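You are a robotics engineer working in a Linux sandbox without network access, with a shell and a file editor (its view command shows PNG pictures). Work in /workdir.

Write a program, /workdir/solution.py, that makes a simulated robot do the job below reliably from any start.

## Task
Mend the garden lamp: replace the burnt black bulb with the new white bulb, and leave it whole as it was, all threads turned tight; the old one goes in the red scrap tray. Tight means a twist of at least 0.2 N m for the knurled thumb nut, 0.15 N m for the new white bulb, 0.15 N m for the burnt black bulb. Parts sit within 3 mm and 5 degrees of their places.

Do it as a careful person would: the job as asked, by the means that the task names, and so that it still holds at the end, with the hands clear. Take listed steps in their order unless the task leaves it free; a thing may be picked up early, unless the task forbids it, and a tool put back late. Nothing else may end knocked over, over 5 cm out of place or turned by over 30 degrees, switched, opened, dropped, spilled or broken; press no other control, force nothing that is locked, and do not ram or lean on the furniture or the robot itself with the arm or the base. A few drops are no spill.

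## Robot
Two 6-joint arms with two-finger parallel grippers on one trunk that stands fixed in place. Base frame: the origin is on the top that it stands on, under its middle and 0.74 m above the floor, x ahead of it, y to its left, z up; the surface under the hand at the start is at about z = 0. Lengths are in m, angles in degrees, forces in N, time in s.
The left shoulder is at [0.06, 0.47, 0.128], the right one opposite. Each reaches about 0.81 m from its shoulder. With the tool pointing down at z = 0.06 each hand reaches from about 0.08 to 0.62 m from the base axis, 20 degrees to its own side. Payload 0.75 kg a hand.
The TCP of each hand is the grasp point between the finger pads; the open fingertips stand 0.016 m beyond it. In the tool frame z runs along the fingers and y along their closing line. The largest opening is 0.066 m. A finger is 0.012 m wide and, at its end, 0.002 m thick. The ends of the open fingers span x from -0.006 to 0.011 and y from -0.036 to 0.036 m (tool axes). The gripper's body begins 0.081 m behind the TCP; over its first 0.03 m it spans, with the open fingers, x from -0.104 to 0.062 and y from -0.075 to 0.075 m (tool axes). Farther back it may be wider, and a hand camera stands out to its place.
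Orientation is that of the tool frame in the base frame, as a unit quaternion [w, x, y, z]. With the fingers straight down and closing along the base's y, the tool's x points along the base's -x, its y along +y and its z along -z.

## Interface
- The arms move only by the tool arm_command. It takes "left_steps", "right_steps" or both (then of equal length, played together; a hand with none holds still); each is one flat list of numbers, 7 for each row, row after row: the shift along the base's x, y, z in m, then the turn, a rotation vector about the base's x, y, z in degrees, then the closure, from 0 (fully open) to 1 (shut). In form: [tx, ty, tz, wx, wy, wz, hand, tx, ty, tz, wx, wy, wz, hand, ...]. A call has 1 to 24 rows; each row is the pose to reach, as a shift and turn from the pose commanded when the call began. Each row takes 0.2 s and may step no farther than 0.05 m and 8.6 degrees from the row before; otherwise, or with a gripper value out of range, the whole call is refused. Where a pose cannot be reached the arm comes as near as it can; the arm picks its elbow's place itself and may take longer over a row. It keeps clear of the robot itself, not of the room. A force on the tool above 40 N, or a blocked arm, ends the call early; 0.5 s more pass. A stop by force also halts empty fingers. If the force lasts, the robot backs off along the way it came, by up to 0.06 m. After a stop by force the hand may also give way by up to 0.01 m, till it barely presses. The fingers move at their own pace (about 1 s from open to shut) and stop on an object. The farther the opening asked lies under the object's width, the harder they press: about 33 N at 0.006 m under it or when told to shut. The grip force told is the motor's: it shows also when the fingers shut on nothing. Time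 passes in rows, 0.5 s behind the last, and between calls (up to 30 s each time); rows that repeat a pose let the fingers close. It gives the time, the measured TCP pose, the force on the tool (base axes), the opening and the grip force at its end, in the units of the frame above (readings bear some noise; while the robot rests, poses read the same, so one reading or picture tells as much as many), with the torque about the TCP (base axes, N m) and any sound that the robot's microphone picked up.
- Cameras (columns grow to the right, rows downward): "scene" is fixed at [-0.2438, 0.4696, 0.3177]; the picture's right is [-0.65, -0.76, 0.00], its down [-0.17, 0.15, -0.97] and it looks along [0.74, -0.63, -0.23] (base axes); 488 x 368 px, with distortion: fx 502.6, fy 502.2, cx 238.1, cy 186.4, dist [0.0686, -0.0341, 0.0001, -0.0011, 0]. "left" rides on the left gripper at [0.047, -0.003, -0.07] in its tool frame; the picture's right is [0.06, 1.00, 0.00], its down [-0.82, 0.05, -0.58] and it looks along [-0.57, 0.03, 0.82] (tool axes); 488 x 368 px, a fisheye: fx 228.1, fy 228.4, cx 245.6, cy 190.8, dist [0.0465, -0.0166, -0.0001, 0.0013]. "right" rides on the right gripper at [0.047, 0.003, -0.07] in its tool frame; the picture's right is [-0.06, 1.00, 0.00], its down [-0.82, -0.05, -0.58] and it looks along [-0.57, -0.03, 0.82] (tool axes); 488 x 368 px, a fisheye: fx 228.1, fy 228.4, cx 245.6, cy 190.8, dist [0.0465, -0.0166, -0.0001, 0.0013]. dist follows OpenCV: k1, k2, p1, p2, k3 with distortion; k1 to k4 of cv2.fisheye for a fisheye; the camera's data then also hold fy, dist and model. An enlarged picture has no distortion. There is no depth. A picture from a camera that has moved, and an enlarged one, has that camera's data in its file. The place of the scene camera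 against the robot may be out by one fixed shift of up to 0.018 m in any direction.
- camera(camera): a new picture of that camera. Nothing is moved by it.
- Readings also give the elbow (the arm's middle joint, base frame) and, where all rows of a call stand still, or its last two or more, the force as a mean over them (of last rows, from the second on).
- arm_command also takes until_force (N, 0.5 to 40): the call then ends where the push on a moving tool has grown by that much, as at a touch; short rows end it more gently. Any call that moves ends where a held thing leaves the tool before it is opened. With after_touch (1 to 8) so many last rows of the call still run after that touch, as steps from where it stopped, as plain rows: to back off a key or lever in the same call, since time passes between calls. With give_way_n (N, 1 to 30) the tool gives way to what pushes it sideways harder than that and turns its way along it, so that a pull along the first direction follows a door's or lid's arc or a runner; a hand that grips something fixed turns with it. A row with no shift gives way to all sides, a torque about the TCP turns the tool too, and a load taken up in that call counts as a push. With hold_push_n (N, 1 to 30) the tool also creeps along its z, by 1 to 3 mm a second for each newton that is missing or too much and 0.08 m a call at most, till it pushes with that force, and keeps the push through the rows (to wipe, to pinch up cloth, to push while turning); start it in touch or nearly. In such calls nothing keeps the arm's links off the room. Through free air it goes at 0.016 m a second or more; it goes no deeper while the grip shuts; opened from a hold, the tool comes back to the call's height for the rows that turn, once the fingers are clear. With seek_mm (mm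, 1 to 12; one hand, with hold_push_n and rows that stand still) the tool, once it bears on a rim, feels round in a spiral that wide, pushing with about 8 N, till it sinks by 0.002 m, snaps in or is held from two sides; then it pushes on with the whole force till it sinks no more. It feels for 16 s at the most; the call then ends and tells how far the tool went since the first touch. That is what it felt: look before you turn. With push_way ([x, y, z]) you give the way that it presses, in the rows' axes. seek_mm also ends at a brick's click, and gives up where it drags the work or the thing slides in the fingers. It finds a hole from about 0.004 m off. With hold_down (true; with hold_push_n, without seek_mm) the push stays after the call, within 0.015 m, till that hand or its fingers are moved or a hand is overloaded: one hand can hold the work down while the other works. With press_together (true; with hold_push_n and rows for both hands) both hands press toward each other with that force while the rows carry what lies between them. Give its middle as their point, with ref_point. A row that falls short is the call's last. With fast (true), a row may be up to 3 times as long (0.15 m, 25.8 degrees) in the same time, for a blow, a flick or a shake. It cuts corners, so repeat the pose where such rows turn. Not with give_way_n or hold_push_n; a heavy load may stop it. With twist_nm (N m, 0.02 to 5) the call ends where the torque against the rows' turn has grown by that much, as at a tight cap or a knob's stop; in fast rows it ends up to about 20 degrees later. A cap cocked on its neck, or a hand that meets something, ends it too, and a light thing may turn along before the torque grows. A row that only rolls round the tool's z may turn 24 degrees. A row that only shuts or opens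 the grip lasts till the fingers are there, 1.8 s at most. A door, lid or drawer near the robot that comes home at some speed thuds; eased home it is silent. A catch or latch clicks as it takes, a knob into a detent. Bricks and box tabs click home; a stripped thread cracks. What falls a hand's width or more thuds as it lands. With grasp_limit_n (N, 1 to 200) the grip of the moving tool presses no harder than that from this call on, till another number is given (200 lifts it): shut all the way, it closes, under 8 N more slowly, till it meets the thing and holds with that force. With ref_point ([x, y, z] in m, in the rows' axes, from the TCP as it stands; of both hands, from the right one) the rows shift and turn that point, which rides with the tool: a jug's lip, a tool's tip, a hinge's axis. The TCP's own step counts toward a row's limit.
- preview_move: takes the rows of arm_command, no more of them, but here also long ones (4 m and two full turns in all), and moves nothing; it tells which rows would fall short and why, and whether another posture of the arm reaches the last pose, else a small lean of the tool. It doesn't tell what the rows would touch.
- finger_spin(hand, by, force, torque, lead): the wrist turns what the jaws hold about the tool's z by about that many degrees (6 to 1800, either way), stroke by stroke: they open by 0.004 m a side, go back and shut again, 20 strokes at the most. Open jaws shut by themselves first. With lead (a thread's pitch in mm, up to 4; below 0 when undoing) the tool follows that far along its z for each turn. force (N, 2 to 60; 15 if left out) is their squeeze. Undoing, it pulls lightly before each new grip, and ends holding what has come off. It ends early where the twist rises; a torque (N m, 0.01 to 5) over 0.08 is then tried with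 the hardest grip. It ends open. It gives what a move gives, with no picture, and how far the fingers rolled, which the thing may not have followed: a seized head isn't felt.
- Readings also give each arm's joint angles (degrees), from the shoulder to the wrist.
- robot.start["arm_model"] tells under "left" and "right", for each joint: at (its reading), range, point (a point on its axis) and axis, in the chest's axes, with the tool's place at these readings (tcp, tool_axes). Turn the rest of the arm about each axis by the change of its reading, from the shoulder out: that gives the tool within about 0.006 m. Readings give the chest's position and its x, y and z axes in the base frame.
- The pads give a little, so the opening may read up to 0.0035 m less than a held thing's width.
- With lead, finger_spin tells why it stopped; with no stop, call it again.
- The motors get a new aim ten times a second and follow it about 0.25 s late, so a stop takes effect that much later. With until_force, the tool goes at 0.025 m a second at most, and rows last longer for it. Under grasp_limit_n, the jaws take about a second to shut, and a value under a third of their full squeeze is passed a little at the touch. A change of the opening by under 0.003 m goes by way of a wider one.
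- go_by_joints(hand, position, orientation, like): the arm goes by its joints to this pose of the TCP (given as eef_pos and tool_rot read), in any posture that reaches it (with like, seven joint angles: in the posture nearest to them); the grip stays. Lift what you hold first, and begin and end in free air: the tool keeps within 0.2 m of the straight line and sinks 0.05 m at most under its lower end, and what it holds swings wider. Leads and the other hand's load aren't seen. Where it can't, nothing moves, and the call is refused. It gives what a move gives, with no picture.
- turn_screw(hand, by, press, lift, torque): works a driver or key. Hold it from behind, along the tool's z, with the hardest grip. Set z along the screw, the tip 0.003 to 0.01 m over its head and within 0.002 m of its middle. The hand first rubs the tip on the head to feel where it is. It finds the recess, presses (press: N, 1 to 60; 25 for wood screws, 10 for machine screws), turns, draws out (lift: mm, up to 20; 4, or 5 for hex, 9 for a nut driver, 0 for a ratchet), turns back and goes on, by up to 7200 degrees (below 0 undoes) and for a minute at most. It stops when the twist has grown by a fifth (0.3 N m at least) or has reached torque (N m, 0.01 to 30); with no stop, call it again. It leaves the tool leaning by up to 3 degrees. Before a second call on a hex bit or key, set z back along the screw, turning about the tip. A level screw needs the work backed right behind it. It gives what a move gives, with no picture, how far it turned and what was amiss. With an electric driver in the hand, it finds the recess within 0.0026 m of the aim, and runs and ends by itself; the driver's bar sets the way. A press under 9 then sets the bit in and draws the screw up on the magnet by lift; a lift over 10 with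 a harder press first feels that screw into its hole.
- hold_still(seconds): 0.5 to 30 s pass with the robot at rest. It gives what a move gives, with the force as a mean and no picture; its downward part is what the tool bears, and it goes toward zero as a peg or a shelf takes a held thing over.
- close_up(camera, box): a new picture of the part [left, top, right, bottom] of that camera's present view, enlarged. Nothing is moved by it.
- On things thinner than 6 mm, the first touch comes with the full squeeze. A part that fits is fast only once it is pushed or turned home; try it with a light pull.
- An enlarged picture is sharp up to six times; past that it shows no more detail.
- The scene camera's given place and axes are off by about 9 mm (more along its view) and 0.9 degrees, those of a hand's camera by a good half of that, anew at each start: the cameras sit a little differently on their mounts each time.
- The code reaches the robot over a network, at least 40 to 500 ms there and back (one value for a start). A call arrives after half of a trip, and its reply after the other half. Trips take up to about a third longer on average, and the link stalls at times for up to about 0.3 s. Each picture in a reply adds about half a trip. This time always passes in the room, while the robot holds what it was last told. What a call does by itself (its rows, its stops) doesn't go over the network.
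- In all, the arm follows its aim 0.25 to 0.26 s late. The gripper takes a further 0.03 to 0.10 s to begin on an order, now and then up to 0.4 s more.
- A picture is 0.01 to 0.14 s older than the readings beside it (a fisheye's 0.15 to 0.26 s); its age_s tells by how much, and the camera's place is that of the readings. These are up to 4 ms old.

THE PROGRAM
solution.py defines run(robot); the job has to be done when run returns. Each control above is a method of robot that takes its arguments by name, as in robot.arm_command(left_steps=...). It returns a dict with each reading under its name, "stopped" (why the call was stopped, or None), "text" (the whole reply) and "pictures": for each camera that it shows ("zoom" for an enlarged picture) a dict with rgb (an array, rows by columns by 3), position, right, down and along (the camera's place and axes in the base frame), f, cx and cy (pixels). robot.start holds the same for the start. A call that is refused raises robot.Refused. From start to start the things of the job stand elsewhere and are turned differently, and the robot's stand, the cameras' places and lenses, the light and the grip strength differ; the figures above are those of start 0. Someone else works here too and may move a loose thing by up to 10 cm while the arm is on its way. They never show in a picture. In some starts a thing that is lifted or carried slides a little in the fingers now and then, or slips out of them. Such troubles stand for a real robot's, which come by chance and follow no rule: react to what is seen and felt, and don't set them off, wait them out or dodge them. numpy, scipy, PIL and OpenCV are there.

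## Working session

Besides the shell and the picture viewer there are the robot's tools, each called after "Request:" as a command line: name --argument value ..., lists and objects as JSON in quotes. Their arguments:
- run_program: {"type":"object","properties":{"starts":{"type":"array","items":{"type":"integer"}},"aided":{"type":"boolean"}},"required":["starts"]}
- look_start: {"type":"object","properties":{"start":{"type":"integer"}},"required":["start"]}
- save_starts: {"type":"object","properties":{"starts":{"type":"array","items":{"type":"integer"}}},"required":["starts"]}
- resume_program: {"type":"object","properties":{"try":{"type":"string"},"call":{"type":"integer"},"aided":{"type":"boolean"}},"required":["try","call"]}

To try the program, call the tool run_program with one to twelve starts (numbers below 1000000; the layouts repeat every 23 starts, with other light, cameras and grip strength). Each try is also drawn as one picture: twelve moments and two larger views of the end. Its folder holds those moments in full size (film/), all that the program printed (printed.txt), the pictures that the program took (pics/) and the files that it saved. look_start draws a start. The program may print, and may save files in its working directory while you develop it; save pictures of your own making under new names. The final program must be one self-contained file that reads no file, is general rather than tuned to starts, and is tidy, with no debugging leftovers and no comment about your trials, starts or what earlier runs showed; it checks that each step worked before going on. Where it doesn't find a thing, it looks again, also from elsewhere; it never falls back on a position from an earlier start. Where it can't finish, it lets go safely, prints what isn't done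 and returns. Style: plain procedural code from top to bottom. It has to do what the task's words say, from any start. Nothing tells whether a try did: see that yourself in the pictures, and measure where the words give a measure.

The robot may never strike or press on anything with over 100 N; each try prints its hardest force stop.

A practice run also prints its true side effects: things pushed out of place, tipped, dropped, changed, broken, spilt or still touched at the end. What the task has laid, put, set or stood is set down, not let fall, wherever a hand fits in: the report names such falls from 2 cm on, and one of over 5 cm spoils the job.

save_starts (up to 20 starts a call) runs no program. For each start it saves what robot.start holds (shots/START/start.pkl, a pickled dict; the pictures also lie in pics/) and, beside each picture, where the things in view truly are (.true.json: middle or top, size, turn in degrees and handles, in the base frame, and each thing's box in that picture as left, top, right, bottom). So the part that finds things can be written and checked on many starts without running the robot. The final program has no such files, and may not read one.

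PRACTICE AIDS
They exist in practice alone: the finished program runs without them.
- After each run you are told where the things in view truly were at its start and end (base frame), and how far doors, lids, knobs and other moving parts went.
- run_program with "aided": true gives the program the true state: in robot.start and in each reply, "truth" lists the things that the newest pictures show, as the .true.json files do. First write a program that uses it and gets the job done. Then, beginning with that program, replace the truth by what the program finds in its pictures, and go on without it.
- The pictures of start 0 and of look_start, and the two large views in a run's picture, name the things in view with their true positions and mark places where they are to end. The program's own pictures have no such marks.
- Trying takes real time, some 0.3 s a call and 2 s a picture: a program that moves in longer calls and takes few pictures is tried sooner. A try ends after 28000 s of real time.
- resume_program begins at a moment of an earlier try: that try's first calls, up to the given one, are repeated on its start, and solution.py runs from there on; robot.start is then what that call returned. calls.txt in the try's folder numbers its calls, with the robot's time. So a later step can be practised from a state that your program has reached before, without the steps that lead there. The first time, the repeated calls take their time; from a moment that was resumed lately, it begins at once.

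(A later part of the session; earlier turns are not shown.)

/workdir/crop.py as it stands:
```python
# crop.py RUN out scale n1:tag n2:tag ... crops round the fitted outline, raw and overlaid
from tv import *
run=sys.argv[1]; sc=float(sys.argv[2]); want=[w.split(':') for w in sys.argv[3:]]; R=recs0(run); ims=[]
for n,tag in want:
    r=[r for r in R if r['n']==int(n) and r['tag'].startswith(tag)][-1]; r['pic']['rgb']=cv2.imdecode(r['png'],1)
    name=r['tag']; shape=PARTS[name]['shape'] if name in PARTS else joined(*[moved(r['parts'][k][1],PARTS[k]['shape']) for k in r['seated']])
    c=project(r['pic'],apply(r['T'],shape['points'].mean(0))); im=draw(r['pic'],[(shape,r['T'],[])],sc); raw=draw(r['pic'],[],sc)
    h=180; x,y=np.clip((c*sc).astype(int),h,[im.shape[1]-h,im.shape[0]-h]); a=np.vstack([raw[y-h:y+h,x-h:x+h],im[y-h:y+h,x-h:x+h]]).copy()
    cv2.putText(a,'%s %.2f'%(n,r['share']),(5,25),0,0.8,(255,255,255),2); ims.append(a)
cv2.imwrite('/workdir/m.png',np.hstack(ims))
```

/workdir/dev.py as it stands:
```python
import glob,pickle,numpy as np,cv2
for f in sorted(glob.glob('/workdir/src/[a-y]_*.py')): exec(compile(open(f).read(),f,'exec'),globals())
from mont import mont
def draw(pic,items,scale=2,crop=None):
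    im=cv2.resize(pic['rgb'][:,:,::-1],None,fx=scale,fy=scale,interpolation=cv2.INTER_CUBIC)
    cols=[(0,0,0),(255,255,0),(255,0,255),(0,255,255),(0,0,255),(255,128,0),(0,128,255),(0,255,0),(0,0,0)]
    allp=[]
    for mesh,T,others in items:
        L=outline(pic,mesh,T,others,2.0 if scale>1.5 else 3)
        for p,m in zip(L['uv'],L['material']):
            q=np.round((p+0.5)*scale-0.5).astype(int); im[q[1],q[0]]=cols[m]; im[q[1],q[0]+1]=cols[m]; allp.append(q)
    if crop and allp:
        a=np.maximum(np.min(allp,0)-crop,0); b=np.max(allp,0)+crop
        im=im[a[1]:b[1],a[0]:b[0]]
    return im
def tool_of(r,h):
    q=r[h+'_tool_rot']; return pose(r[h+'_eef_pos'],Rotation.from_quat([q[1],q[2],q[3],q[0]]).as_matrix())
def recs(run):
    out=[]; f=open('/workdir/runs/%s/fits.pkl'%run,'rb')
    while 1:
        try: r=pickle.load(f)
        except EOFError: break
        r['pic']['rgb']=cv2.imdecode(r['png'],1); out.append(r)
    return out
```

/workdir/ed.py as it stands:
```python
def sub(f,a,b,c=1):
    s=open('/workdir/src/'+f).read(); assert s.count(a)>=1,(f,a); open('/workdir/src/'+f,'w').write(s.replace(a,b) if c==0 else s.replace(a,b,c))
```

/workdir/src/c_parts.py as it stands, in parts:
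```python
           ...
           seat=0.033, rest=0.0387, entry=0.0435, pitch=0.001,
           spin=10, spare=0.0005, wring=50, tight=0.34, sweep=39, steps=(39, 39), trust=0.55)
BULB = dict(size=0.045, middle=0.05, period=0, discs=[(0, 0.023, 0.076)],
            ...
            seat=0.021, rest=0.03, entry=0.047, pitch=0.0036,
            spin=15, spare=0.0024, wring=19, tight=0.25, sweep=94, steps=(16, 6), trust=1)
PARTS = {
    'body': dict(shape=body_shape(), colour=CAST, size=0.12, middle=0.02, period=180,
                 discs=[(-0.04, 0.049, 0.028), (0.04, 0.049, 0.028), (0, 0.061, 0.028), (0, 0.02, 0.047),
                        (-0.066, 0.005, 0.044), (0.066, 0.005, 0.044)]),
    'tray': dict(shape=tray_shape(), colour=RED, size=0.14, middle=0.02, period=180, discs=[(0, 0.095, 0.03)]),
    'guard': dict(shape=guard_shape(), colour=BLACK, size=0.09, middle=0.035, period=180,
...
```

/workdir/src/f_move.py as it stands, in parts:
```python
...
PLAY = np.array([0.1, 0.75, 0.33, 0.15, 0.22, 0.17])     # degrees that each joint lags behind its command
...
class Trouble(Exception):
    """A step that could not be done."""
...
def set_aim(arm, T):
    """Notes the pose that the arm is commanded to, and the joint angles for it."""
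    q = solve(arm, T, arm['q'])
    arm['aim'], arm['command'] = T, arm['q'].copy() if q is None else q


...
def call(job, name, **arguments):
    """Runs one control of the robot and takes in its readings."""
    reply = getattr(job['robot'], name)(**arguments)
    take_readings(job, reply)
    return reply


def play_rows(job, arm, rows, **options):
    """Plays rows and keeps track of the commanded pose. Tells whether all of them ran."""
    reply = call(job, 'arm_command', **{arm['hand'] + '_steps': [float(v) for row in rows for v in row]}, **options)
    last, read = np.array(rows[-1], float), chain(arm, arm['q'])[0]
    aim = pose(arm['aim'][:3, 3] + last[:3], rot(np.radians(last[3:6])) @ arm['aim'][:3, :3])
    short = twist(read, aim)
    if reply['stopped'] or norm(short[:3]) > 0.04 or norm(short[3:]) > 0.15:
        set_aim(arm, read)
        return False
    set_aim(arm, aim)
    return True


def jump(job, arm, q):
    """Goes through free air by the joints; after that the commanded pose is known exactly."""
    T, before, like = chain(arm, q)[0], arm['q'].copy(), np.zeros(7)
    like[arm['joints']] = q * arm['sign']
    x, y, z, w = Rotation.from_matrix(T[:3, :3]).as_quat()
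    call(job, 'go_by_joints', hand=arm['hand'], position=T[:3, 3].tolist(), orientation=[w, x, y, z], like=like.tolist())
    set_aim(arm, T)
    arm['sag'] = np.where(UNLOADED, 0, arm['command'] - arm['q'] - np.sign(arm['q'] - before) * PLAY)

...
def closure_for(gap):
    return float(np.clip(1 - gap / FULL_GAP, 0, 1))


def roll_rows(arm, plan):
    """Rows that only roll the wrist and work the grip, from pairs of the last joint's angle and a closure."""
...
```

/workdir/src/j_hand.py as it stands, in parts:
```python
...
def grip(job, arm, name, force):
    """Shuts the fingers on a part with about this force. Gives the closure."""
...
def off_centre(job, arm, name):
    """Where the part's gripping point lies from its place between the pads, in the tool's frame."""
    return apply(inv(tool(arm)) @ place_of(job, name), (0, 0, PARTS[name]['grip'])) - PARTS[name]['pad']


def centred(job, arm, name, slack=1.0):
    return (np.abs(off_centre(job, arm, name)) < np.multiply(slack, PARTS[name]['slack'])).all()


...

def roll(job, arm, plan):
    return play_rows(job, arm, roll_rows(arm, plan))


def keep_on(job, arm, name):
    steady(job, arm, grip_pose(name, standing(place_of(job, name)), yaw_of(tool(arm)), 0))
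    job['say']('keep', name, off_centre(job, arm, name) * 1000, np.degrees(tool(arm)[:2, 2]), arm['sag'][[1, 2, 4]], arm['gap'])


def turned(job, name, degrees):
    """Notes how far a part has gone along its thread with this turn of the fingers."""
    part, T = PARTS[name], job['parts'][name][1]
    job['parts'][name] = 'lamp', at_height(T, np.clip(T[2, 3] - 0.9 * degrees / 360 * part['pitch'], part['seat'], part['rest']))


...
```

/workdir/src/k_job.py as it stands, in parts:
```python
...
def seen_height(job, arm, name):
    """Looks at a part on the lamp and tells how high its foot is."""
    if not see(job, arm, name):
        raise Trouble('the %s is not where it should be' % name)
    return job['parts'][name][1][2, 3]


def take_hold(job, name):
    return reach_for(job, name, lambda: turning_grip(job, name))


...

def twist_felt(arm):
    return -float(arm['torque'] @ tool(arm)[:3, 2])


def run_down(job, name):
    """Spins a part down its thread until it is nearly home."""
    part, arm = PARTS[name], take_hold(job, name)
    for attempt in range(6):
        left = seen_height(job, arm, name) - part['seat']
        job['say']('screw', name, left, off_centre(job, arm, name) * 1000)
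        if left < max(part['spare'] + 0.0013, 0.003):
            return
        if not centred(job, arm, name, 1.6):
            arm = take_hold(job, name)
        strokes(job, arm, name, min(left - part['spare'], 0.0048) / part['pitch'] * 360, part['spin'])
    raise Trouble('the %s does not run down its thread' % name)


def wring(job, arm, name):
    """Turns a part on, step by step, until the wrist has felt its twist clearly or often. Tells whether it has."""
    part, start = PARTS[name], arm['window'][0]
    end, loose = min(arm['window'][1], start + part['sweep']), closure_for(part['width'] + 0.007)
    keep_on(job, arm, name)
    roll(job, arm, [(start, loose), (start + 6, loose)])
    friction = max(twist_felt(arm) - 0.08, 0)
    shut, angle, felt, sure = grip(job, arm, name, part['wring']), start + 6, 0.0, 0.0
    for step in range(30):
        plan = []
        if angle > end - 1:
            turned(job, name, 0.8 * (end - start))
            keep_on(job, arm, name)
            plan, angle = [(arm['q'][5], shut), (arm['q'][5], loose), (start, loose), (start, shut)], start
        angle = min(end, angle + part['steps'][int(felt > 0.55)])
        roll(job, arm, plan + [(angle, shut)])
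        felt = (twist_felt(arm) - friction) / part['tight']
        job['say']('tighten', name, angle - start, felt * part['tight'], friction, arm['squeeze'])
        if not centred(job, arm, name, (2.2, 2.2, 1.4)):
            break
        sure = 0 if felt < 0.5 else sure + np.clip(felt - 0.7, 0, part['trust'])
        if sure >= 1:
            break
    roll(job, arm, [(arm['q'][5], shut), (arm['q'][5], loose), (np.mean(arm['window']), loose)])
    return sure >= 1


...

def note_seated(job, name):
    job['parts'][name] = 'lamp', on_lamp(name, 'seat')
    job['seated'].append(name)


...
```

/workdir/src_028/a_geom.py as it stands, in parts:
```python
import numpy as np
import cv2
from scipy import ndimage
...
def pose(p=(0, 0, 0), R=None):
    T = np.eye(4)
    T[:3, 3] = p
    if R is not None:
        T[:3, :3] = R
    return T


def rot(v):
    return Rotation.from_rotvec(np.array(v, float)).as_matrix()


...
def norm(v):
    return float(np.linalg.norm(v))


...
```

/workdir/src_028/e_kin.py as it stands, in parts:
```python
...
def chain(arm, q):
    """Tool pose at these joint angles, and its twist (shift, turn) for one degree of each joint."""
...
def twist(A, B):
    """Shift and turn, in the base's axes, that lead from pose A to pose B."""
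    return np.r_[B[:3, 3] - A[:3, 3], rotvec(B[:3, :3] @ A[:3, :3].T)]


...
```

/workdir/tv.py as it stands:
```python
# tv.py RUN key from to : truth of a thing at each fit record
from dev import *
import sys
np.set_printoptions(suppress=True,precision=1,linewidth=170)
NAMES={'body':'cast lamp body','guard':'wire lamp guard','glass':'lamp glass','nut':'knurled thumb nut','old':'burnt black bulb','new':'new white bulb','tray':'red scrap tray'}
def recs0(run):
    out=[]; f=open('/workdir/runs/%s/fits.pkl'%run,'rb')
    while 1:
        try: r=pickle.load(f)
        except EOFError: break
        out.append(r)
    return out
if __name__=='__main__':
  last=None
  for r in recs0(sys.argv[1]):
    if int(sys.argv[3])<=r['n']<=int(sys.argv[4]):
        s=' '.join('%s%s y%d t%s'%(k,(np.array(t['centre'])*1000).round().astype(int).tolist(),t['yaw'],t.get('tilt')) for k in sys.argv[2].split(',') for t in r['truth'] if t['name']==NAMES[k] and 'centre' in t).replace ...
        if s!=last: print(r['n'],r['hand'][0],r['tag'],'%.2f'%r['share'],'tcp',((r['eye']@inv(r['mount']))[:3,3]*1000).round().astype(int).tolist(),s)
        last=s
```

```bash
cd /workdir && for s in 13 18 19; do grep "^P " runs/030_start$s/printed.txt; done; grep "STOP" runs/030_start13/log.txt | head -4 | cut -c1-420; cat runs/028_*/log.txt runs/029_*/log.txt| grep -o "STOP.*" | cut -c1-30 | sort | uniq -c | sort -rn | head; sed -n 60,75p runs/030_start13/calls.txt
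```

```text
P nut a right win42 y-178: [0.10] 41/T1/y-136/z0 41/T2/y-95/z-0 41/T4/y-53/z-0 41/T3/y-12/z0 40/T16/y29/z0 *14/T-12/y36/z-0 [0.15] *33/T-19/y62/z2 [0.20] *38/T-1/y87/z2 [0.25] 38/T32/y114/z2 *8/T-36/y123/z2 [0.30] *25/T-17/y126/z3 [0.35] 40/T3/y127/z4 39/T12/y127/z4 40/T11/y127/z3
P nut b right win42 y-147: [0.10] *39/T-2/y-107/z1 [0.15] *39/T0/y-28/z3 [0.20] *23/T-22/y-13/z3 [0.25] *10/T-30/y4/z3 [0.30] *37/T-2/y26/z4 [0.35] 39/T20/y44/z4 39/T22/y45/z4 39/T23/y45/z4
P nut a left win42 y177: [0.10] 41/T-1/y-144/z1 41/T6/y-103/z1 41/T0/y-62/z1 41/T4/y-22/z1 40/T5/y18/z1 *39/T-3/y58/z1 [0.15] 38/T33/y87/z5 *13/T-27/y96/z5 [0.20] 37/T28/y108/z5 *4/T-26/y118/z5 [0.25] *22/T-10/y129/z5 [0.30] 39/T9/y130/z5 39/T16/y130/z5 39/T15/y131/z5
P nut b right win42 y-149: [0.10] 40/T20/y-67/z2 *5/T-14/y-62/z2 [0.15] *39/T1/y-30/z2 [0.20] 38/T42/y26/z4 *9/T-32/y33/z4 [0.25] *23/T-22/y43/z5 [0.30] *34/T-19/y46/z5 [0.35] 38/T29/y47/z6 38/T35/y47/z6 38/T34/y48/z7
P nut a left win42 y-155: [0.10] 41/T4/y-115/z2 41/T1/y-74/z1 41/T5/y-32/z0 40/T12/y8/z-0 *8/T-7/y17/z-0 [0.15] *10/T-14/y30/z3 [0.20] 39/T30/y59/z3 *17/T-24/y67/z4 [0.25] *10/T-24/y69/z5 [0.30] 38/T32/y86/z6 *36/T-18/y113/z6 [0.35] *14/T-34/y127/z8 [0.40] 38/T20/y130/z9 37/T28/y130/z9 *31/T0/y131/z12 [0.45] 41/T4/y131/z11 41/T0/y131/z11 41/T1/y131/z12
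P nut b left win42 y-151: [0.10] 40/T17/y-83/z1 *6/T-11/y-76/z0 [0.15] *39/T-9/y-36/z-0 [0.20] *12/T-24/y-28/z0 [0.25] *38/T-1/y-4/z1 [0.30] *38/T-2/y24/z3 [0.35] 40/T16/y39/z-1 39/T20/y39/z4 40/T14/y39/z1
   #89 arm_command: stopped in row 3 (right hand): the torque grew by the amount asked; the commanded pose is now the measured one STOP stopped in row 3 (right hand): the torqu
   #93 arm_command: stopped in row 3 (right hand): the torque grew by the amount asked; the commanded pose is now the measured one STOP stopped in row 3 (right hand): the torqu
   #97 arm_command: stopped in row 3 (right hand): the torque grew by the amount asked; the commanded pose is now the measured one STOP stopped in row 3 (right hand): the torqu
   #107 arm_command: stopped in row 3 (right hand): the torque grew by the amount asked; the commanded pose is now the measured one STOP stopped in row 3 (right hand): the torqu
      5 STOP stopped in row 1 (right h
      4 STOP stopped in row 15 (right 
      3 STOP stopped in row 5 (left ha
      3 STOP stopped in row 3 (right h
      2 STOP stopped in row 4 (right h
      1 STOP stopped in row 5 (right h
      1 STOP stopped in row 15 (left h
60 97.0 s camera
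61 98.9 s arm_command
62 100.2 s arm_command
63 101.7 s arm_command
64 101.9 s camera
65 102.7 s camera
66 103.8 s arm_command
67 105.0 s arm_command
68 106.2 s arm_command
69 111.8 s arm_command
70 113.8 s arm_command
71 114.9 s arm_command
72 115.2 s camera
73 116.5 s arm_command
74 118.1 s arm_command
75 118.4 s camera
```

```bash
cd /workdir && grep -E "keep|STOP" runs/030_start19/log.txt | cut -c1-100 | sed -n 1,75p
```

```text
   keep nut a [-0.5  0.9  2. ] [ 0.  -0.1] [-1.3 -0.3  0. ] 0.036 #74 t110
   keep nut a [-0.6  0.1  1.7] [ 0.2 -0.1] [-1.3 -0.3  0. ] 0.0329 #77 t118
   keep nut a [-1.2 -0.3  1.2] [ 0.3 -0.2] [-1.3 -0.3  0. ] 0.0329 #79 t120
   keep nut a [-0.9  1.1  2.2] [0.1 0.1] [-1.3 -0.3  0. ] 0.0329 #82 t123
   keep nut a [-1.2  0.7  1.9] [ 0.2 -0.2] [-1.3 -0.3  0. ] 0.0329 #83 t124
   keep nut a [-0.3  0.2  1.7] [ 0.1 -0.1] [-1.3 -0.3  0. ] 0.0245 #85 t125
   keep nut a [-1.5  0.2  1. ] [ 0.3 -0.3] [-1.3 -0.3  0. ] 0.0324 #87 t128
   keep nut a [-1.1  0.9  1.2] [ 0.1 -0.1] [-1.3 -0.3  0. ] 0.0252 #90 t130
   keep nut a [-1.7  0.7  0.6] [ 0.2 -0.1] [-1.3 -0.3  0. ] 0.0331 #91 t132
   keep nut a [-0.5  0.6  0.2] [ 0.1 -0.1] [-1.3 -0.3  0. ] 0.0247 #93 t133
   keep nut a [-1.9  1.   0.5] [ 0. -0.] [-1.3 -0.3  0. ] 0.0326 #94 t135
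   keep nut a [-0.5  0.8 -0.1] [ 0.1 -0.1] [-1.3 -0.3  0. ] 0.0247 #96 t136
   keep nut a [-1.9  1.6 -0.2] [-0.   0.1] [-1.3 -0.3  0. ] 0.0329 #97 t138
   #98 arm_command: stopped in row 3 (left hand): the torque grew by the amount asked; the commanded
   keep nut a [-2.   1.7  0.3] [0.  0.1] [-1.3 -0.3  0. ] 0.0252 #100 t140
   keep nut a [-0.5 -2.   4.1] [ 0.7 -0.6] [-1.3 -0.3  0. ] 0.0331 #102 t142
   #103 arm_command: stopped in row 3 (left hand): the torque grew by the amount asked; the commande
   keep nut a [ 0.5 -0.1  3. ] [ 0.1 -0.3] [-1.3 -0.3  0. ] 0.0247 #105 t144
   keep nut a [ 0.2 -1.4  3.2] [ 0.6 -0.7] [-1.3 -0.3  0. ] 0.0326 #106 t145
   keep nut a [ 1.3 -1.2  3.3] [-0.3 -0.7] [-1.3 -0.3  0. ] 0.0247 #108 t147
   keep nut a [-1.3 -1.5  3.7] [ 0.7 -0.5] [-1.3 -0.3  0. ] 0.0324 #109 t148
   #110 arm_command: stopped in row 3 (left hand): the torque grew by the amount asked; the commande
   keep nut a [-0.4 -0.8  4.2] [ 0.3 -0.4] [-1.3 -0.3  0. ] 0.0245 #112 t151
   keep nut a [ 0.  -1.8  5.3] [ 0.9 -0.3] [-1.3 -0.3  0. ] 0.0324 #113 t152
   #114 arm_command: stopped in row 3 (left hand): the torque grew by the amount asked; the commande
   keep nut a [ 0.6 -1.6  5.2] [ 0.6 -0.4] [-1.3 -0.3  0. ] 0.025 #116 t155
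   keep nut a [ 0.  -1.2  6.3] [ 0.7 -0.4] [-1.3 -0.3  0. ] 0.0329 #117 t156
   keep nut a [-0.3 -1.3  5.9] [ 0.  -0.9] [-1.3 -0.3  0. ] 0.0247 #119 t157
   keep nut a [-1.7 -1.7  5.5] [ 0.6 -0.7] [-1.3 -0.3  0. ] 0.0326 #120 t159
   #121 arm_command: stopped in row 3 (left hand): the torque grew by the amount asked; the commande
   keep nut a [-3.4 -1.1  5.4] [ 0.5 -0.8] [-1.3 -0.3  0. ] 0.0245 #123 t162
   keep nut a [-0.6 -1.6  8.3] [ 1.3 -0.2] [-1.3 -0.3  0. ] 0.0324 #124 t163
   #125 arm_command: stopped in row 3 (left hand): the torque grew by the amount asked; the commande
   keep nut a [-1.4 -1.5  7.5] [ 1.1 -0.4] [-1.3 -0.3  0. ] 0.0245 #127 t165
   keep nut a [-0.5 -1.5  7.8] [ 1.  -0.6] [-1.3 -0.3  0. ] 0.0324 #128 t166
   keep nut a [-0.9 -1.5  8.6] [ 0.1 -1.1] [-1.3 -0.3  0. ] 0.025 #130 t168
   keep nut a [-0.4 -2.   9.8] [ 1.  -0.7] [-1.3 -0.3  0. ] 0.0329 #131 t169
   keep nut a [10.4 -5.3  9.3] [-0.4 -0.9] [-1.3 -0.3  0. ] 0.0221 #133 t171
   keep nut a [ 1.1 -2.9  9.6] [ 1.2 -1. ] [-1.3 -0.3  0. ] 0.0329 #134 t172
   #135 arm_command: stopped in row 3 (left hand): the held thing left the tool; the commanded pose 
   keep nut a [-1.6 -3.4 11.6] [ 1.2 -1.3] [-1.3 -0.3  0. ] 0.0161 #137 t175
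   keep nut a [-1.4 -2.4 11.6] [ 1.6 -0.6] [-1.3 -0.3  0. ] 0.0331 #138 t176
   keep nut a [ 2.6 -5.4 11.3] [ 0.9 -1.3] [-1.3 -0.3  0. ] 0.0161 #140 t178
   keep nut a [-1.6 -1.7 11.1] [ 1.5 -0.5] [-1.3 -0.3  0. ] 0.0331 #141 t180
   keep nut a [-4.7  0.9 11.3] [ 0.9 -0.9] [-1.3 -0.3  0. ] 0.0168 #143 t181
   keep nut a [-1.  -1.6 11.6] [ 1.4 -0.5] [-1.3 -0.3  0. ] 0.0326 #144 t182
   keep nut b [-0.4 -0.4 -1.3] [-0.6  0.1] [-2.6  4.1 -4.8] 0.0355 #166 t210
   keep nut b [2.4 1.6 4.6] [ 0.4 -0.7] [-2.6  4.1 -4.8] 0.0326 #170 t219
   keep nut b [ 1.5 -0.4  3.4] [ 0.2 -0.5] [-2.6  4.1 -4.8] 0.0326 #171 t220
   keep nut b [-0.2  2.2  3.6] [-0. -1.] [-2.6  4.1 -4.8] 0.0326 #173 t222
   keep nut b [-1.6  1.4  0.8] [-0.6 -1.1] [-2.6  4.1 -4.8] 0.0326 #175 t224
   keep nut b [-0.7 -0.7  1.5] [-0.2 -0.4] [-2.6  4.1 -4.8] 0.025 #177 t227
   keep nut b [-0.8  1.3  1.2] [-0.6 -0.9] [-2.6  4.1 -4.8] 0.0331 #178 t229
   #179 arm_command: stopped in row 3 (left hand): the torque grew by the amount asked; the commande
   keep nut b [-1.4 -0.8  0.2] [ 0.6 -2.1] [-2.6  4.1 -4.8] 0.0252 #181 t231
   keep nut b [-1.1  2.   0.1] [ 1.3 -2.5] [-2.6  4.1 -4.8] 0.0331 #182 t232
   #183 arm_command: stopped in row 4 (left hand): the torque grew by the amount asked; the commande
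   keep nut b [-2.4  0.3 -0.1] [ 0.6 -2.4] [-2.6  4.1 -4.8] 0.0247 #185 t235
   keep nut b [0.  2.2 0.6] [ 1.9 -2.1] [-2.6  4.1 -4.8] 0.0329 #186 t237
   #187 arm_command: stopped in row 4 (left hand): the torque grew by the amount asked; the commande
   keep nut b [-0.5  0.5  0.5] [ 1.2 -2.1] [-2.6  4.1 -4.8] 0.0247 #189 t239
   keep nut b [-1.2  1.7  1.1] [ 1.7 -2.3] [-2.6  4.1 -4.8] 0.0326 #190 t240
   #191 arm_command: stopped in row 5 (left hand): the torque grew by the amount asked; the commande
   keep nut b [-1.6  2.   0.7] [ 0.9 -2.8] [-2.6  4.1 -4.8] 0.0247 #193 t243
   keep nut b [-0.2  1.9  1.3] [ 1.7 -2.1] [-2.6  4.1 -4.8] 0.0326 #194 t245
   #195 arm_command: stopped in row 4 (left hand): the torque grew by the amount asked; the commande
   keep nut b [0.8 1.7 2.5] [ 1.1 -2.8] [-2.6  4.1 -4.8] 0.025 #196 t246
   keep nut b [-0.3  3.1  2.6] [ 1.7 -2.5] [-2.6  4.1 -4.8] 0.0329 #198 t249
   keep nut b [ 4.8 -1.7 -0.8] [ 1.3 -2.1] [-2.6  4.1 -4.8] 0.0247 #201 t253
   keep nut b [0.9 0.5 1.2] [ 2.  -1.4] [-2.6  4.1 -4.8] 0.0331 #202 t255
   keep nut b [4.7 2.6 3.8] [ 1.8 -3. ] [-2.6  4.1 -4.8] 0.025 #205 t259
   keep nut b [-0.6  3.8  2.9] [ 2.2 -2.5] [-2.6  4.1 -4.8] 0.0331 #207 t262
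```

```bash
cd /workdir && awk '/#135/,/#170/' runs/030_start19/log.txt | cut -c1-330 | head -50; cat tm.py; python3 tm.py 030_start19 140 170
```

```text
   #135 arm_command: stopped in row 3 (left hand): the held thing left the tool; the commanded pose is now the measured one STOP stopped in row 3 (left hand): the held t
   keep nut a [-1.6 -3.4 11.6] [ 1.2 -1.3] [-1.3 -0.3  0. ] 0.0161 #137 t175
   keep nut a [-1.4 -2.4 11.6] [ 1.6 -0.6] [-1.3 -0.3  0. ] 0.0331 #138 t176
   keep nut a [ 2.6 -5.4 11.3] [ 0.9 -1.3] [-1.3 -0.3  0. ] 0.0161 #140 t178
   keep nut a [-1.6 -1.7 11.1] [ 1.5 -0.5] [-1.3 -0.3  0. ] 0.0331 #141 t180
   keep nut a [-4.7  0.9 11.3] [ 0.9 -0.9] [-1.3 -0.3  0. ] 0.0168 #143 t181
   keep nut a [-1.  -1.6 11.6] [ 1.4 -0.5] [-1.3 -0.3  0. ] 0.0326 #144 t182
DONE probe a body:lamp[369.9,6.3,0.5] y25 guard:lamp[369.9,6.3,29.5] y25 glass:lamp[369.9,6.3,21.5] y25 nut a:lamp[429.3,35.3,33.5] y25 nut b:lamp[310.6,-22.6,33.5] y25 old bulb:lamp[369.9,6.3,21.5] y25 tray:table[315.0,-309.9,5.2] y89 new bulb:table[407.8,214.6,1.3] y0 | body[378,-1,24] y-156 t0 guard[375,5,78] y-156 t0 glass[3
== saved s02 call 147 t 185.2 real 299
    fit #152 lamp 0.95 488
      lower [5.9, -8.1, -10.9, 0.6, -0.2, -0.1]
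      lower [-1.2, -2.6, -10.5, 2.3, 1.2, -0.2]
      lower [-2.8, 0.0, -6.8, 2.8, 1.4, -0.2]
    fit #157 lamp 0.95 577
      lower [0.8, 0.9, -15.0, -0.4, -0.1, -0.1]
      lower [-0.6, -0.9, -8.6, -0.5, -0.3, -0.2]
      lower [-0.2, -1.4, -1.0, -0.5, -0.2, -0.2]
      lower [-0.2, -1.4, -0.7, -0.5, -0.2, -0.2]
      lower [-1.1, 0.6, 0.6, 0.0, 0.1, -0.2]
      lower [-0.9, 0.7, 0.9, 0.0, 0.1, -0.2]
    fit #164 lamp 0.92 536
   keep nut b [-0.4 -0.4 -1.3] [-0.6  0.1] [-2.6  4.1 -4.8] 0.0355 #166 t210
   keep nut b [2.4 1.6 4.6] [ 0.4 -0.7] [-2.6  4.1 -4.8] 0.0326 #170 t219
import pickle,sys,numpy as np
np.set_printoptions(suppress=True,precision=1,linewidth=170)
f=open('runs/%s/moves.pkl'%sys.argv[1],'rb')
while 1:
    try: n,h,b,g,q,c=pickle.load(f)
    except EOFError: break
    if int(sys.argv[2])<=n<=int(sys.argv[3]): print(n,h[0],'goal',g,'got',q-g,'cmd',c-q)
148 l goal [ 49.1  47.5  28.8   1.7  97.5 102.9] got [ 0.1  1.  -4.2 -0.2  2.1 -0.3] cmd [-0.1 -1.5  3.6  0.4 -1.9  0.5]
149 l goal [ 57.7  45.8  31.1   1.8 100.3 -25.7] got [ 0.2  5.9 -9.8 -0.5  7.4 -0.3] cmd [-0.1 -6.5 13.4  0.9 -9.2  0.2]
150 l goal [ 62.1  47.6  28.5   2.  103.4 -90. ] got [-0.2 -1.9  4.5  1.3 -2.5 -0.4] cmd [ 0.3 -4.6  8.9 -0.4 -6.7  0.2]
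153 l goal [ 61.9  44.1  49.4   2.   86.  -89.7] got [-0.  -3.3  6.2  0.4 -3.4 -0.1] cmd [ 0.4 -2.5  4.5 -1.  -4.9  0.2]
154 l goal [ 61.8  41.5  55.6   2.4  79.7 -89.8] got [-0.2 -0.5 -0.1 -0.4  0.7  0.1] cmd [ 0.2 -2.   4.6 -0.6 -5.6  0.1]
155 l goal [ 61.8  41.6  55.5   2.   79.8 -89.7] got [-0.3 -0.3  0.1  0.  -0.4  0.1] cmd [ 0.4 -1.7  4.5 -0.6 -5.2  0.1]
156 l goal [ 61.8  41.9  55.8   2.1  79.4 -89.6] got [-0.1 -0.5  0.4  0.  -0.8  0.1] cmd [ 0.6 -1.3  4.1 -0.7 -4.4 -0.1]
158 l goal [ 61.9  44.7  51.7   2.   83.2 -89.7] got [ 0.1  0.5 -1.  -0.1  0.9 -0.3] cmd [ 0.4 -1.9  4.4 -0.6 -4.8  0.1]
159 l goal [ 61.9  45.4  51.6   1.9  83.1 -90. ] got [-0.1 -0.   0.1  0.1 -0.   0.2] cmd [ 0.2 -1.9  4.9 -0.7 -5.2 -0. ]
160 l goal [ 61.8  45.5  52.4   2.   82.1 -89.8] got [-0.  -0.1  0.7 -0.1 -0.4 -0. ] cmd [ 0.2 -1.8  4.3 -0.6 -4.8 -0. ]
161 l goal [ 61.9  45.4  53.3   1.9  81.1 -89.9] got [-0.1  0.  -0.1  0.   0.5  0. ] cmd [ 0.3 -1.8  4.4 -0.6 -5.3 -0. ]
162 l goal [ 61.9  45.4  53.3   1.9  81.1 -89.9] got [-0.1  0.1 -0.   0.  -0.3  0. ] cmd [ 0.4 -1.9  4.4 -0.6 -5.  -0. ]
163 l goal [ 61.9  45.5  53.4   2.   80.8 -89.8] got [-0.   0.  -0.1 -0.  -0.  -0. ] cmd [ 0.4 -1.9  4.6 -0.6 -4.9 -0. ]
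```

```bash
cd /workdir && cat runs/02[789]_*/log.txt runs/030_*/log.txt 2>/dev/null | grep -E "^   #[0-9]+ " | sed -E 's/#[0-9]+ //; s/[0-9]+(\.[0-9]+)?/N/g; s/left|right/H/g' | cut -c1-210 | sort | uniq -c | sort -rn | head -20; grep -B1 -A1 go_by runs/030_start19/calls.txt
```

```text
    459    arm_command: stops so far: N, the hardest at N N 
     15    arm_command: stopped in row N (H hand): the torque grew by the amount asked; the commanded pose is now the measured one STOP stopped in row N (H hand): the torque
     14    arm_command: stopped in row N (H hand): the torque grew by the amount asked; the commanded pose is now the measured one STOP stopped in row N (H hand): the torqu
      7    arm_command: stopped in row N (H hand): the held thing H the tool; the commanded pose is now the measured one STOP stopped in row N (H hand): the held 
      5    arm_command: stops so far: N, the hardest at N N | stopped in row N (H hand): the force on the tool passed its limit at N N (the readings are from after the stop); the commanded pose is now the measured one 
      4    arm_command: stopped in row N (H hand): the held thing H the tool; the commanded pose is now the measured one STOP stopped in row N (H hand): the held
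      3    arm_command: stopped in row N (H hand): the held thing H the tool; the commanded pose is now the measured one STOP stopped in row N (H hand): the held t
      3    arm_command: H hand out of reach, approached as far as the arm can: row N (row N: joint N at its end (N is at the shoulder); short by N m and N degrees) 
      1    arm_command: stops so far: N, the hardest at N N | stopped in row N (H hand): the held thing H the tool; the commanded pose is now the measured one STOP stopped in row N (H hand): the held 
      1    arm_command: stopped in row N (H hand): the torque grew by the amount asked; the commanded pose is now the measured one STOP stopped in row N (H hand): the torq
      1    arm_command: H hand out of reach, approached as far as the arm can: row N (row N: the arm is stretched; short by N m and N degrees) 
1 3.4 s go_by_joints
2 5.1 s go_by_joints
3 8.8 s arm_command
```

```bash
cd /workdir && for r in runs/028_* ; do echo -n "$r: "; grep "tighten nut" $r/log.txt | awk '{print $7}' | sort -n | awk '{a[NR]=$1} END{print a[1],a[int(NR/2)],a[NR]}'; done; grep -E "tighten new|screw new" runs/028_start1[0257]/log.txt | cut -d: -f2 | cut -c1-60 | tr -s ' ' | tr '\n' ';' | cut -c1-2500
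```

```text
runs/028_start10: 29.7 32.0 33.4
runs/028_start11: 31.7 32.7 33.1
runs/028_start12: 25.7 31.4 33.3
runs/028_start13: 19.5 31.6 32.6
runs/028_start14:   
runs/028_start15: 28.2 31.4 33.0
runs/028_start17: 29.7 31.7 32.9
runs/028_start18: 29.6 31.6 33.5
runs/028_start19: 17.0 32.1 33.0
runs/028_start7: 31.1 31.6 32.7
runs/028_start8:   
runs/028_start9: 29.9 32.0 33.1
 screw new bulb 0.0096 [-0.9 0.8 -0.3] #481 t711; screw new bulb 0.0052 [-2.3 0.9 -2.1] #488 t726; screw new bulb 0.0018 [-3.5 1.4 -0.6] #495 t740; tighten new bulb 9.0 0.0798 0 18.0 #508 t752; tighten new bulb 18.0 0.0307 0 18.0 #509 t753; tighten new bulb 27.0 0.0896 0 18.4 #510 t754; tighten new bulb 36.0 0.0608 0 18.2 #511 t754; tighten new bulb 45.0 0.0503 0 18.3 #512 t755; tighten new bulb 54.0 0.1001 0 18.4 #513 t756; tighten new bulb 63.0 0.1197 0 18.3 #514 t757; tighten new bulb 72.0 0.0202 0 17.6 #515 t758; tighten new bulb 81.0 0.0892 0 17.9 #516 t758; tighten new bulb 90.0 0.07 0 18.1 #517 t759; tighten new bulb 94.0 0.033 0 17.7 #518 t760; tighten new bulb 9.0 0.061 0 20.9 #522 t765; tighten new bulb 18.0 0.092 0 20.4 #523 t766; tighten new bulb 27.0 0.1002 0 20.7 #524 t766; tighten new bulb 36.0 0.1012 0 21.3 #525 t767; tighten new bulb 45.0 0.0152 0 20.8 #526 t768; tighten new bulb 54.0 0.0354 0 21.1 #527 t768; tighten new bulb 63.0 0.0752 0 21.4 #528 t769; tighten new bulb 72.0 0.272 0 21.2 #529 t770; tighten new bulb 81.0 0.2677 0 20.8 #530 t771; tighten new bulb 90.0 0.6231 0 21.4 #531 t772; screw new bulb 0.0093 [-0.5 1.4 -2.7] #423 t683; screw new bulb 0.0049 [-1. 2.1 -3.4] #431 t700; screw new bulb 0.0021 [-1.5 1.5 1.3] #437 t710; tighten new bulb 9.0 0.1299 0 19.4 #441 t715; tighten new bulb 18.0 0.1012 0 19.1 #442 t716; tighten new bulb 27.0 0.0246 0 19.1 #443 t717; tighten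 new bulb 36.0 0.047 0 18.8 #444 t718; tighten new bulb 45.0 0.0106 0 19.0 #445 t718; tighten new bulb 54.0 0.0498 0 18.5 #446 t719; tighten new bulb 63.0 0.0537 0 18.5 #447 t720; tighten new bulb 72.0 0.013 0 18.6 #448 t721; tighten new bulb 81.0 0.0133 0 18.4 #449 t722; tighten new bulb 90.0 0.0747 0 18.0 #450 t722; tighten new bulb 94.0 0.0529 0 17.9 #451 t723; tighten new bulb 9.0 0.1139 0 19.7 #455 t728; tighten new bulb 18.0 0.1125 0 19.1 #456 t729; tighten new bulb 27.0 0.095 0 19.2 #457 t730; tighten new bulb 36.0 0.0075 0 19.3 #458 t730; tighten new bulb 45.0 0.066 0 19.3 #459 t731; tighten new bulb 54.0 0.0387 0 19.1 #460 t732; tighten new bulb 63.0 0.0168 0 19.4 #461 t733; tighten new bulb 72.0 -0.0344 0 19.1 #462 t734; tighten new bulb 81.0 0.0479 0 19.3 #463 t734; tighten new bulb 90.0 0.0467 0 19.9 #464 t735; tighten new bulb 94.0 0.0735 0 19.4 #465 t736; tighten new bulb 9.0 0.151 0 16.7 #470 t742; tighten new bulb 18.0 0.3078 0 16.6 #471 t743; tighten new bulb 27.0 0.3609 0 17.3 #472 t743; tighten new bulb 36.0 0.4765 0 18.2 #473 t744; screw new bul
```

```bash
cd /workdir && python3 - <<'E'
from ed import sub
sub('f_move.py','''def play_rows(job, arm, rows, **options):
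    """Plays rows and keeps track of the commanded pose. Tells whether all of them ran."""
    reply = call(job, 'arm_command', **{arm['hand'] + '_steps': [float(v) for row in rows for v in row]}, **options)
    last, read = np.array(rows[-1], float), chain(arm, arm['q'])[0]
    aim = pose(arm['aim'][:3, 3] + last[:3], rot(np.radians(last[3:6])) @ arm['aim'][:3, :3])
    short = twist(read, aim)
    if reply['stopped'] or norm(short[:3]) > 0.04 or norm(short[3:]) > 0.15:
        set_aim(arm, read)
        return False
    set_aim(arm, aim)
    return True


def jump(job, arm, q):
    """Goes through free air by the joints; after that the commanded pose is known exactly."""
    T, before, like = chain(arm, q)[0], arm['q'].copy(), np.zeros(7)
    like[arm['joints']] = q * arm['sign']
    x, y, z, w = Rotation.from_matrix(T[:3, :3]).as_quat()
    call(job, 'go_by_joints', hand=arm['hand'], position=T[:3, 3].tolist(), orientation=[w, x, y, z], like=like.tolist())
    set_aim(arm, T)
    arm['sag']''','''def command_joints(job, arm, q):
    """Sends the arm to these joint angles; after that the commanded pose is known exactly."""
    T, like = chain(arm, q)[0], np.zeros(7)
    like[arm['joints']] = q * arm['sign']
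    x, y, z, w = Rotation.from_matrix(T[:3, :3]).as_quat()
    call(job, 'go_by_joints', hand=arm['hand'], position=T[:3, 3].tolist(), orientation=[w, x, y, z], like=like.tolist())
    set_aim(arm, T)


def play_rows(job, arm, rows, **options):
    """Plays rows and keeps track of the commanded pose. Tells whether all of them ran."""
    reply = call(job, 'arm_command', **{arm['hand'] + '_steps': [float(v) for row in rows for v in row]}, **options)
    last, read = np.array(rows[-1], float), chain(arm, arm['q'])[0]
    aim = pose(arm['aim'][:3, 3] + last[:3], rot(np.radians(last[3:6])) @ arm['aim'][:3, :3])
    short = twist(read, aim)
    arm['stop'] = reply['stopped'] or ('fell short' if norm(short[:3]) > 0.04 or norm(short[3:]) > 0.15 else '')
    if arm['stop'] or 'out of reach' in reply['text']:
        set_aim(arm, read)
        arm['sag'] = np.clip(arm['sag'], -2 * PLAY, 2 * PLAY)
        with suppress(job['robot'].Refused):
            command_joints(job, arm, arm['q'] + arm['sag'])
    else:
        set_aim(arm, aim)
    return not arm['stop']


def jump(job, arm, q):
    """Goes through free air by the joints, and notes how far they sag."""
    before = arm['q'].copy()
    command_joints(job, arm, q)
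    arm['sag']''')
sub('a_geom.py','import numpy as np\n','from contextlib import suppress\n\nimport numpy as np\n')
sub('j_hand.py','''def roll(job, arm, plan):
    return play_rows(job, arm, roll_rows(arm, plan))''','''def roll(job, arm, plan, **options):
    return play_rows(job, arm, roll_rows(arm, plan), **options)''')
s=open('src/k_job.py').read()
a=s.index('def twist_felt'); b=s.index('def run_down')
s=s[:a]+s[b:]
a=s.index('def wring'); b=s.index('def note_seated')
s=s[:a]+'''def wring(job, arm, name, limit):
    """Turns a part on with a firm grip until a twist of limit has stopped the wrist twice running. Tells whether it has."""
    part, start = PARTS[name], arm['window'][0]
    end, loose = min(arm['window'][1], start + part['sweep']), closure_for(part['width'] + 0.007)
    keep_on(job, arm, name)
    roll(job, arm, [(start, loose)])
    shut, stops = grip(job, arm, name, part['wring']), 0
    stroke = [(angle, shut) for angle in np.linspace(start, end, int((end - start) / part['pace']) + 2)]
    stroke += [(end, shut), (end, loose), (start, loose)]
    for _ in range(16):
        count = 1 if stops else 24 // (len(stroke) + int((end - start) / 23.8))
        if roll(job, arm, stroke * count, twist_nm=limit):
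            stops = 0
            turned(job, name, 0.8 * count * (end - start))
        else:
            stops += 'torque' in arm['stop']
            roll(job, arm, [(arm['command'][5], loose), (start, loose)])
        job['say']('tighten', name, stops)
        keep_on(job, arm, name)
        if stops == 2 or not centred(job, arm, name, (2.2, 2.2, 1.4)):
            break
    for _ in range(part['extra'] * (stops == 2)):
        roll(job, arm, stroke)
        keep_on(job, arm, name)
    roll(job, arm, [(arm['command'][5], loose), (np.mean(arm['window']), loose)])
    return stops == 2 and off_centre(job, arm, name)[2] > -1.4 * part['slack'][2]


def tighten(job, name):
    """Makes a part tight, and checks that it has gone all the way home."""
    for attempt in range(5):
        arm = take_hold(job, name)
        if wring(job, arm, name, PARTS[name]['tight'] * (1 - 0.05 * attempt)) and seen_height(job, arm, name) < PARTS[name]['seat'] + 0.0025:
            return note_seated(job, name)
    raise Trouble('the %s does not get tight' % name)


'''+s[b:]
open('src/k_job.py','w').write(s)
sub('c_parts.py',"spin=10, spare=0.0005, wring=50, tight=0.34, sweep=39, steps=(39, 39), trust=0.55)","spin=10, spare=0.0005, wring=50, tight=0.23, sweep=42, pace=23.5, extra=2)")
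sub('c_parts.py',"spin=15, spare=0.0024, wring=19, tight=0.25, sweep=94, steps=(16, 6), trust=1)","spin=15, spare=0.0024, wring=19, tight=0.18, sweep=94, pace=6, extra=0)")
E
python3 crop.py 028_start11 3 759:nut 764:nut 770:nut 775:nut 779:nut 2>&1 | tail -3; python3 tv.py 028_start11 nut 750 790
```

```text
    r=[r for r in R if r['n']==int(n) and r['tag'].startswith(tag)][-1]; r['pic']['rgb']=cv2.imdecode(r['png'],1)
      ~~~~~~~~~~~~~~~~~~~~~~~~~~~~~~~~~~~~~~~~~~~~~~~~~~~~~~~~~~~~~^^^^
IndexError: list index out of range
751 l nut b 0.84 tcp [180, 20, 37] nut[180,23,8] y159 t0 nut[355,-107,40] y177 t0
759 l nut b 0.80 tcp [179, 23, 30] nut[180,24,18] y159 t0 nut[355,-107,40] y177 t0
762 l lamp 0.81 tcp [308, 20, 85] nut[309,19,74] y166 t17 nut[355,-107,40] y177 t0
769 l lamp 0.84 tcp [312, 23, 65] nut[313,22,54] y164 t17 nut[355,-107,40] y177 t0
774 l lamp 0.80 tcp [311, 24, 68] nut[312,22,57] y164 t17 nut[355,-107,40] y177 t0
779 l lamp 0.79 tcp [311, 23, 59] nut[312,22,48] y164 t17 nut[355,-107,40] y177 t0
783 l lamp 0.90 tcp [314, 16, 159] nut[287,83,8] y109 t0 nut[355,-107,40] y177 t0
```

```bash
cd /workdir && python3 crop.py 028_start11 3 751:nut 759:nut 762:nut 769:nut 779:nut 2>&1 | tail -3; cat t12.py
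```

```text
import sys
from dev import *
np.set_printoptions(suppress=True,precision=1,linewidth=200)
for r in recs(sys.argv[1]):
    if r['tag'] in r['parts'] and r['parts'][r['tag']][0] in('left','right'):
        p=PARTS[r['tag']]; H=r['mount']@r['T']; H0=r['parts'][r['tag']][1]
        print(r['n'],r['tag'],'%.2f'%r['share'],'grip pt',1000*(apply(H,(0,0,p['grip']))-p['pad']),'axis',np.degrees(H[:2,2]),'was',1000*(apply(H0,(0,0,p['grip']))-p['pad']),np.degrees(H0[:2,2]),'gap',r['gap'])
```

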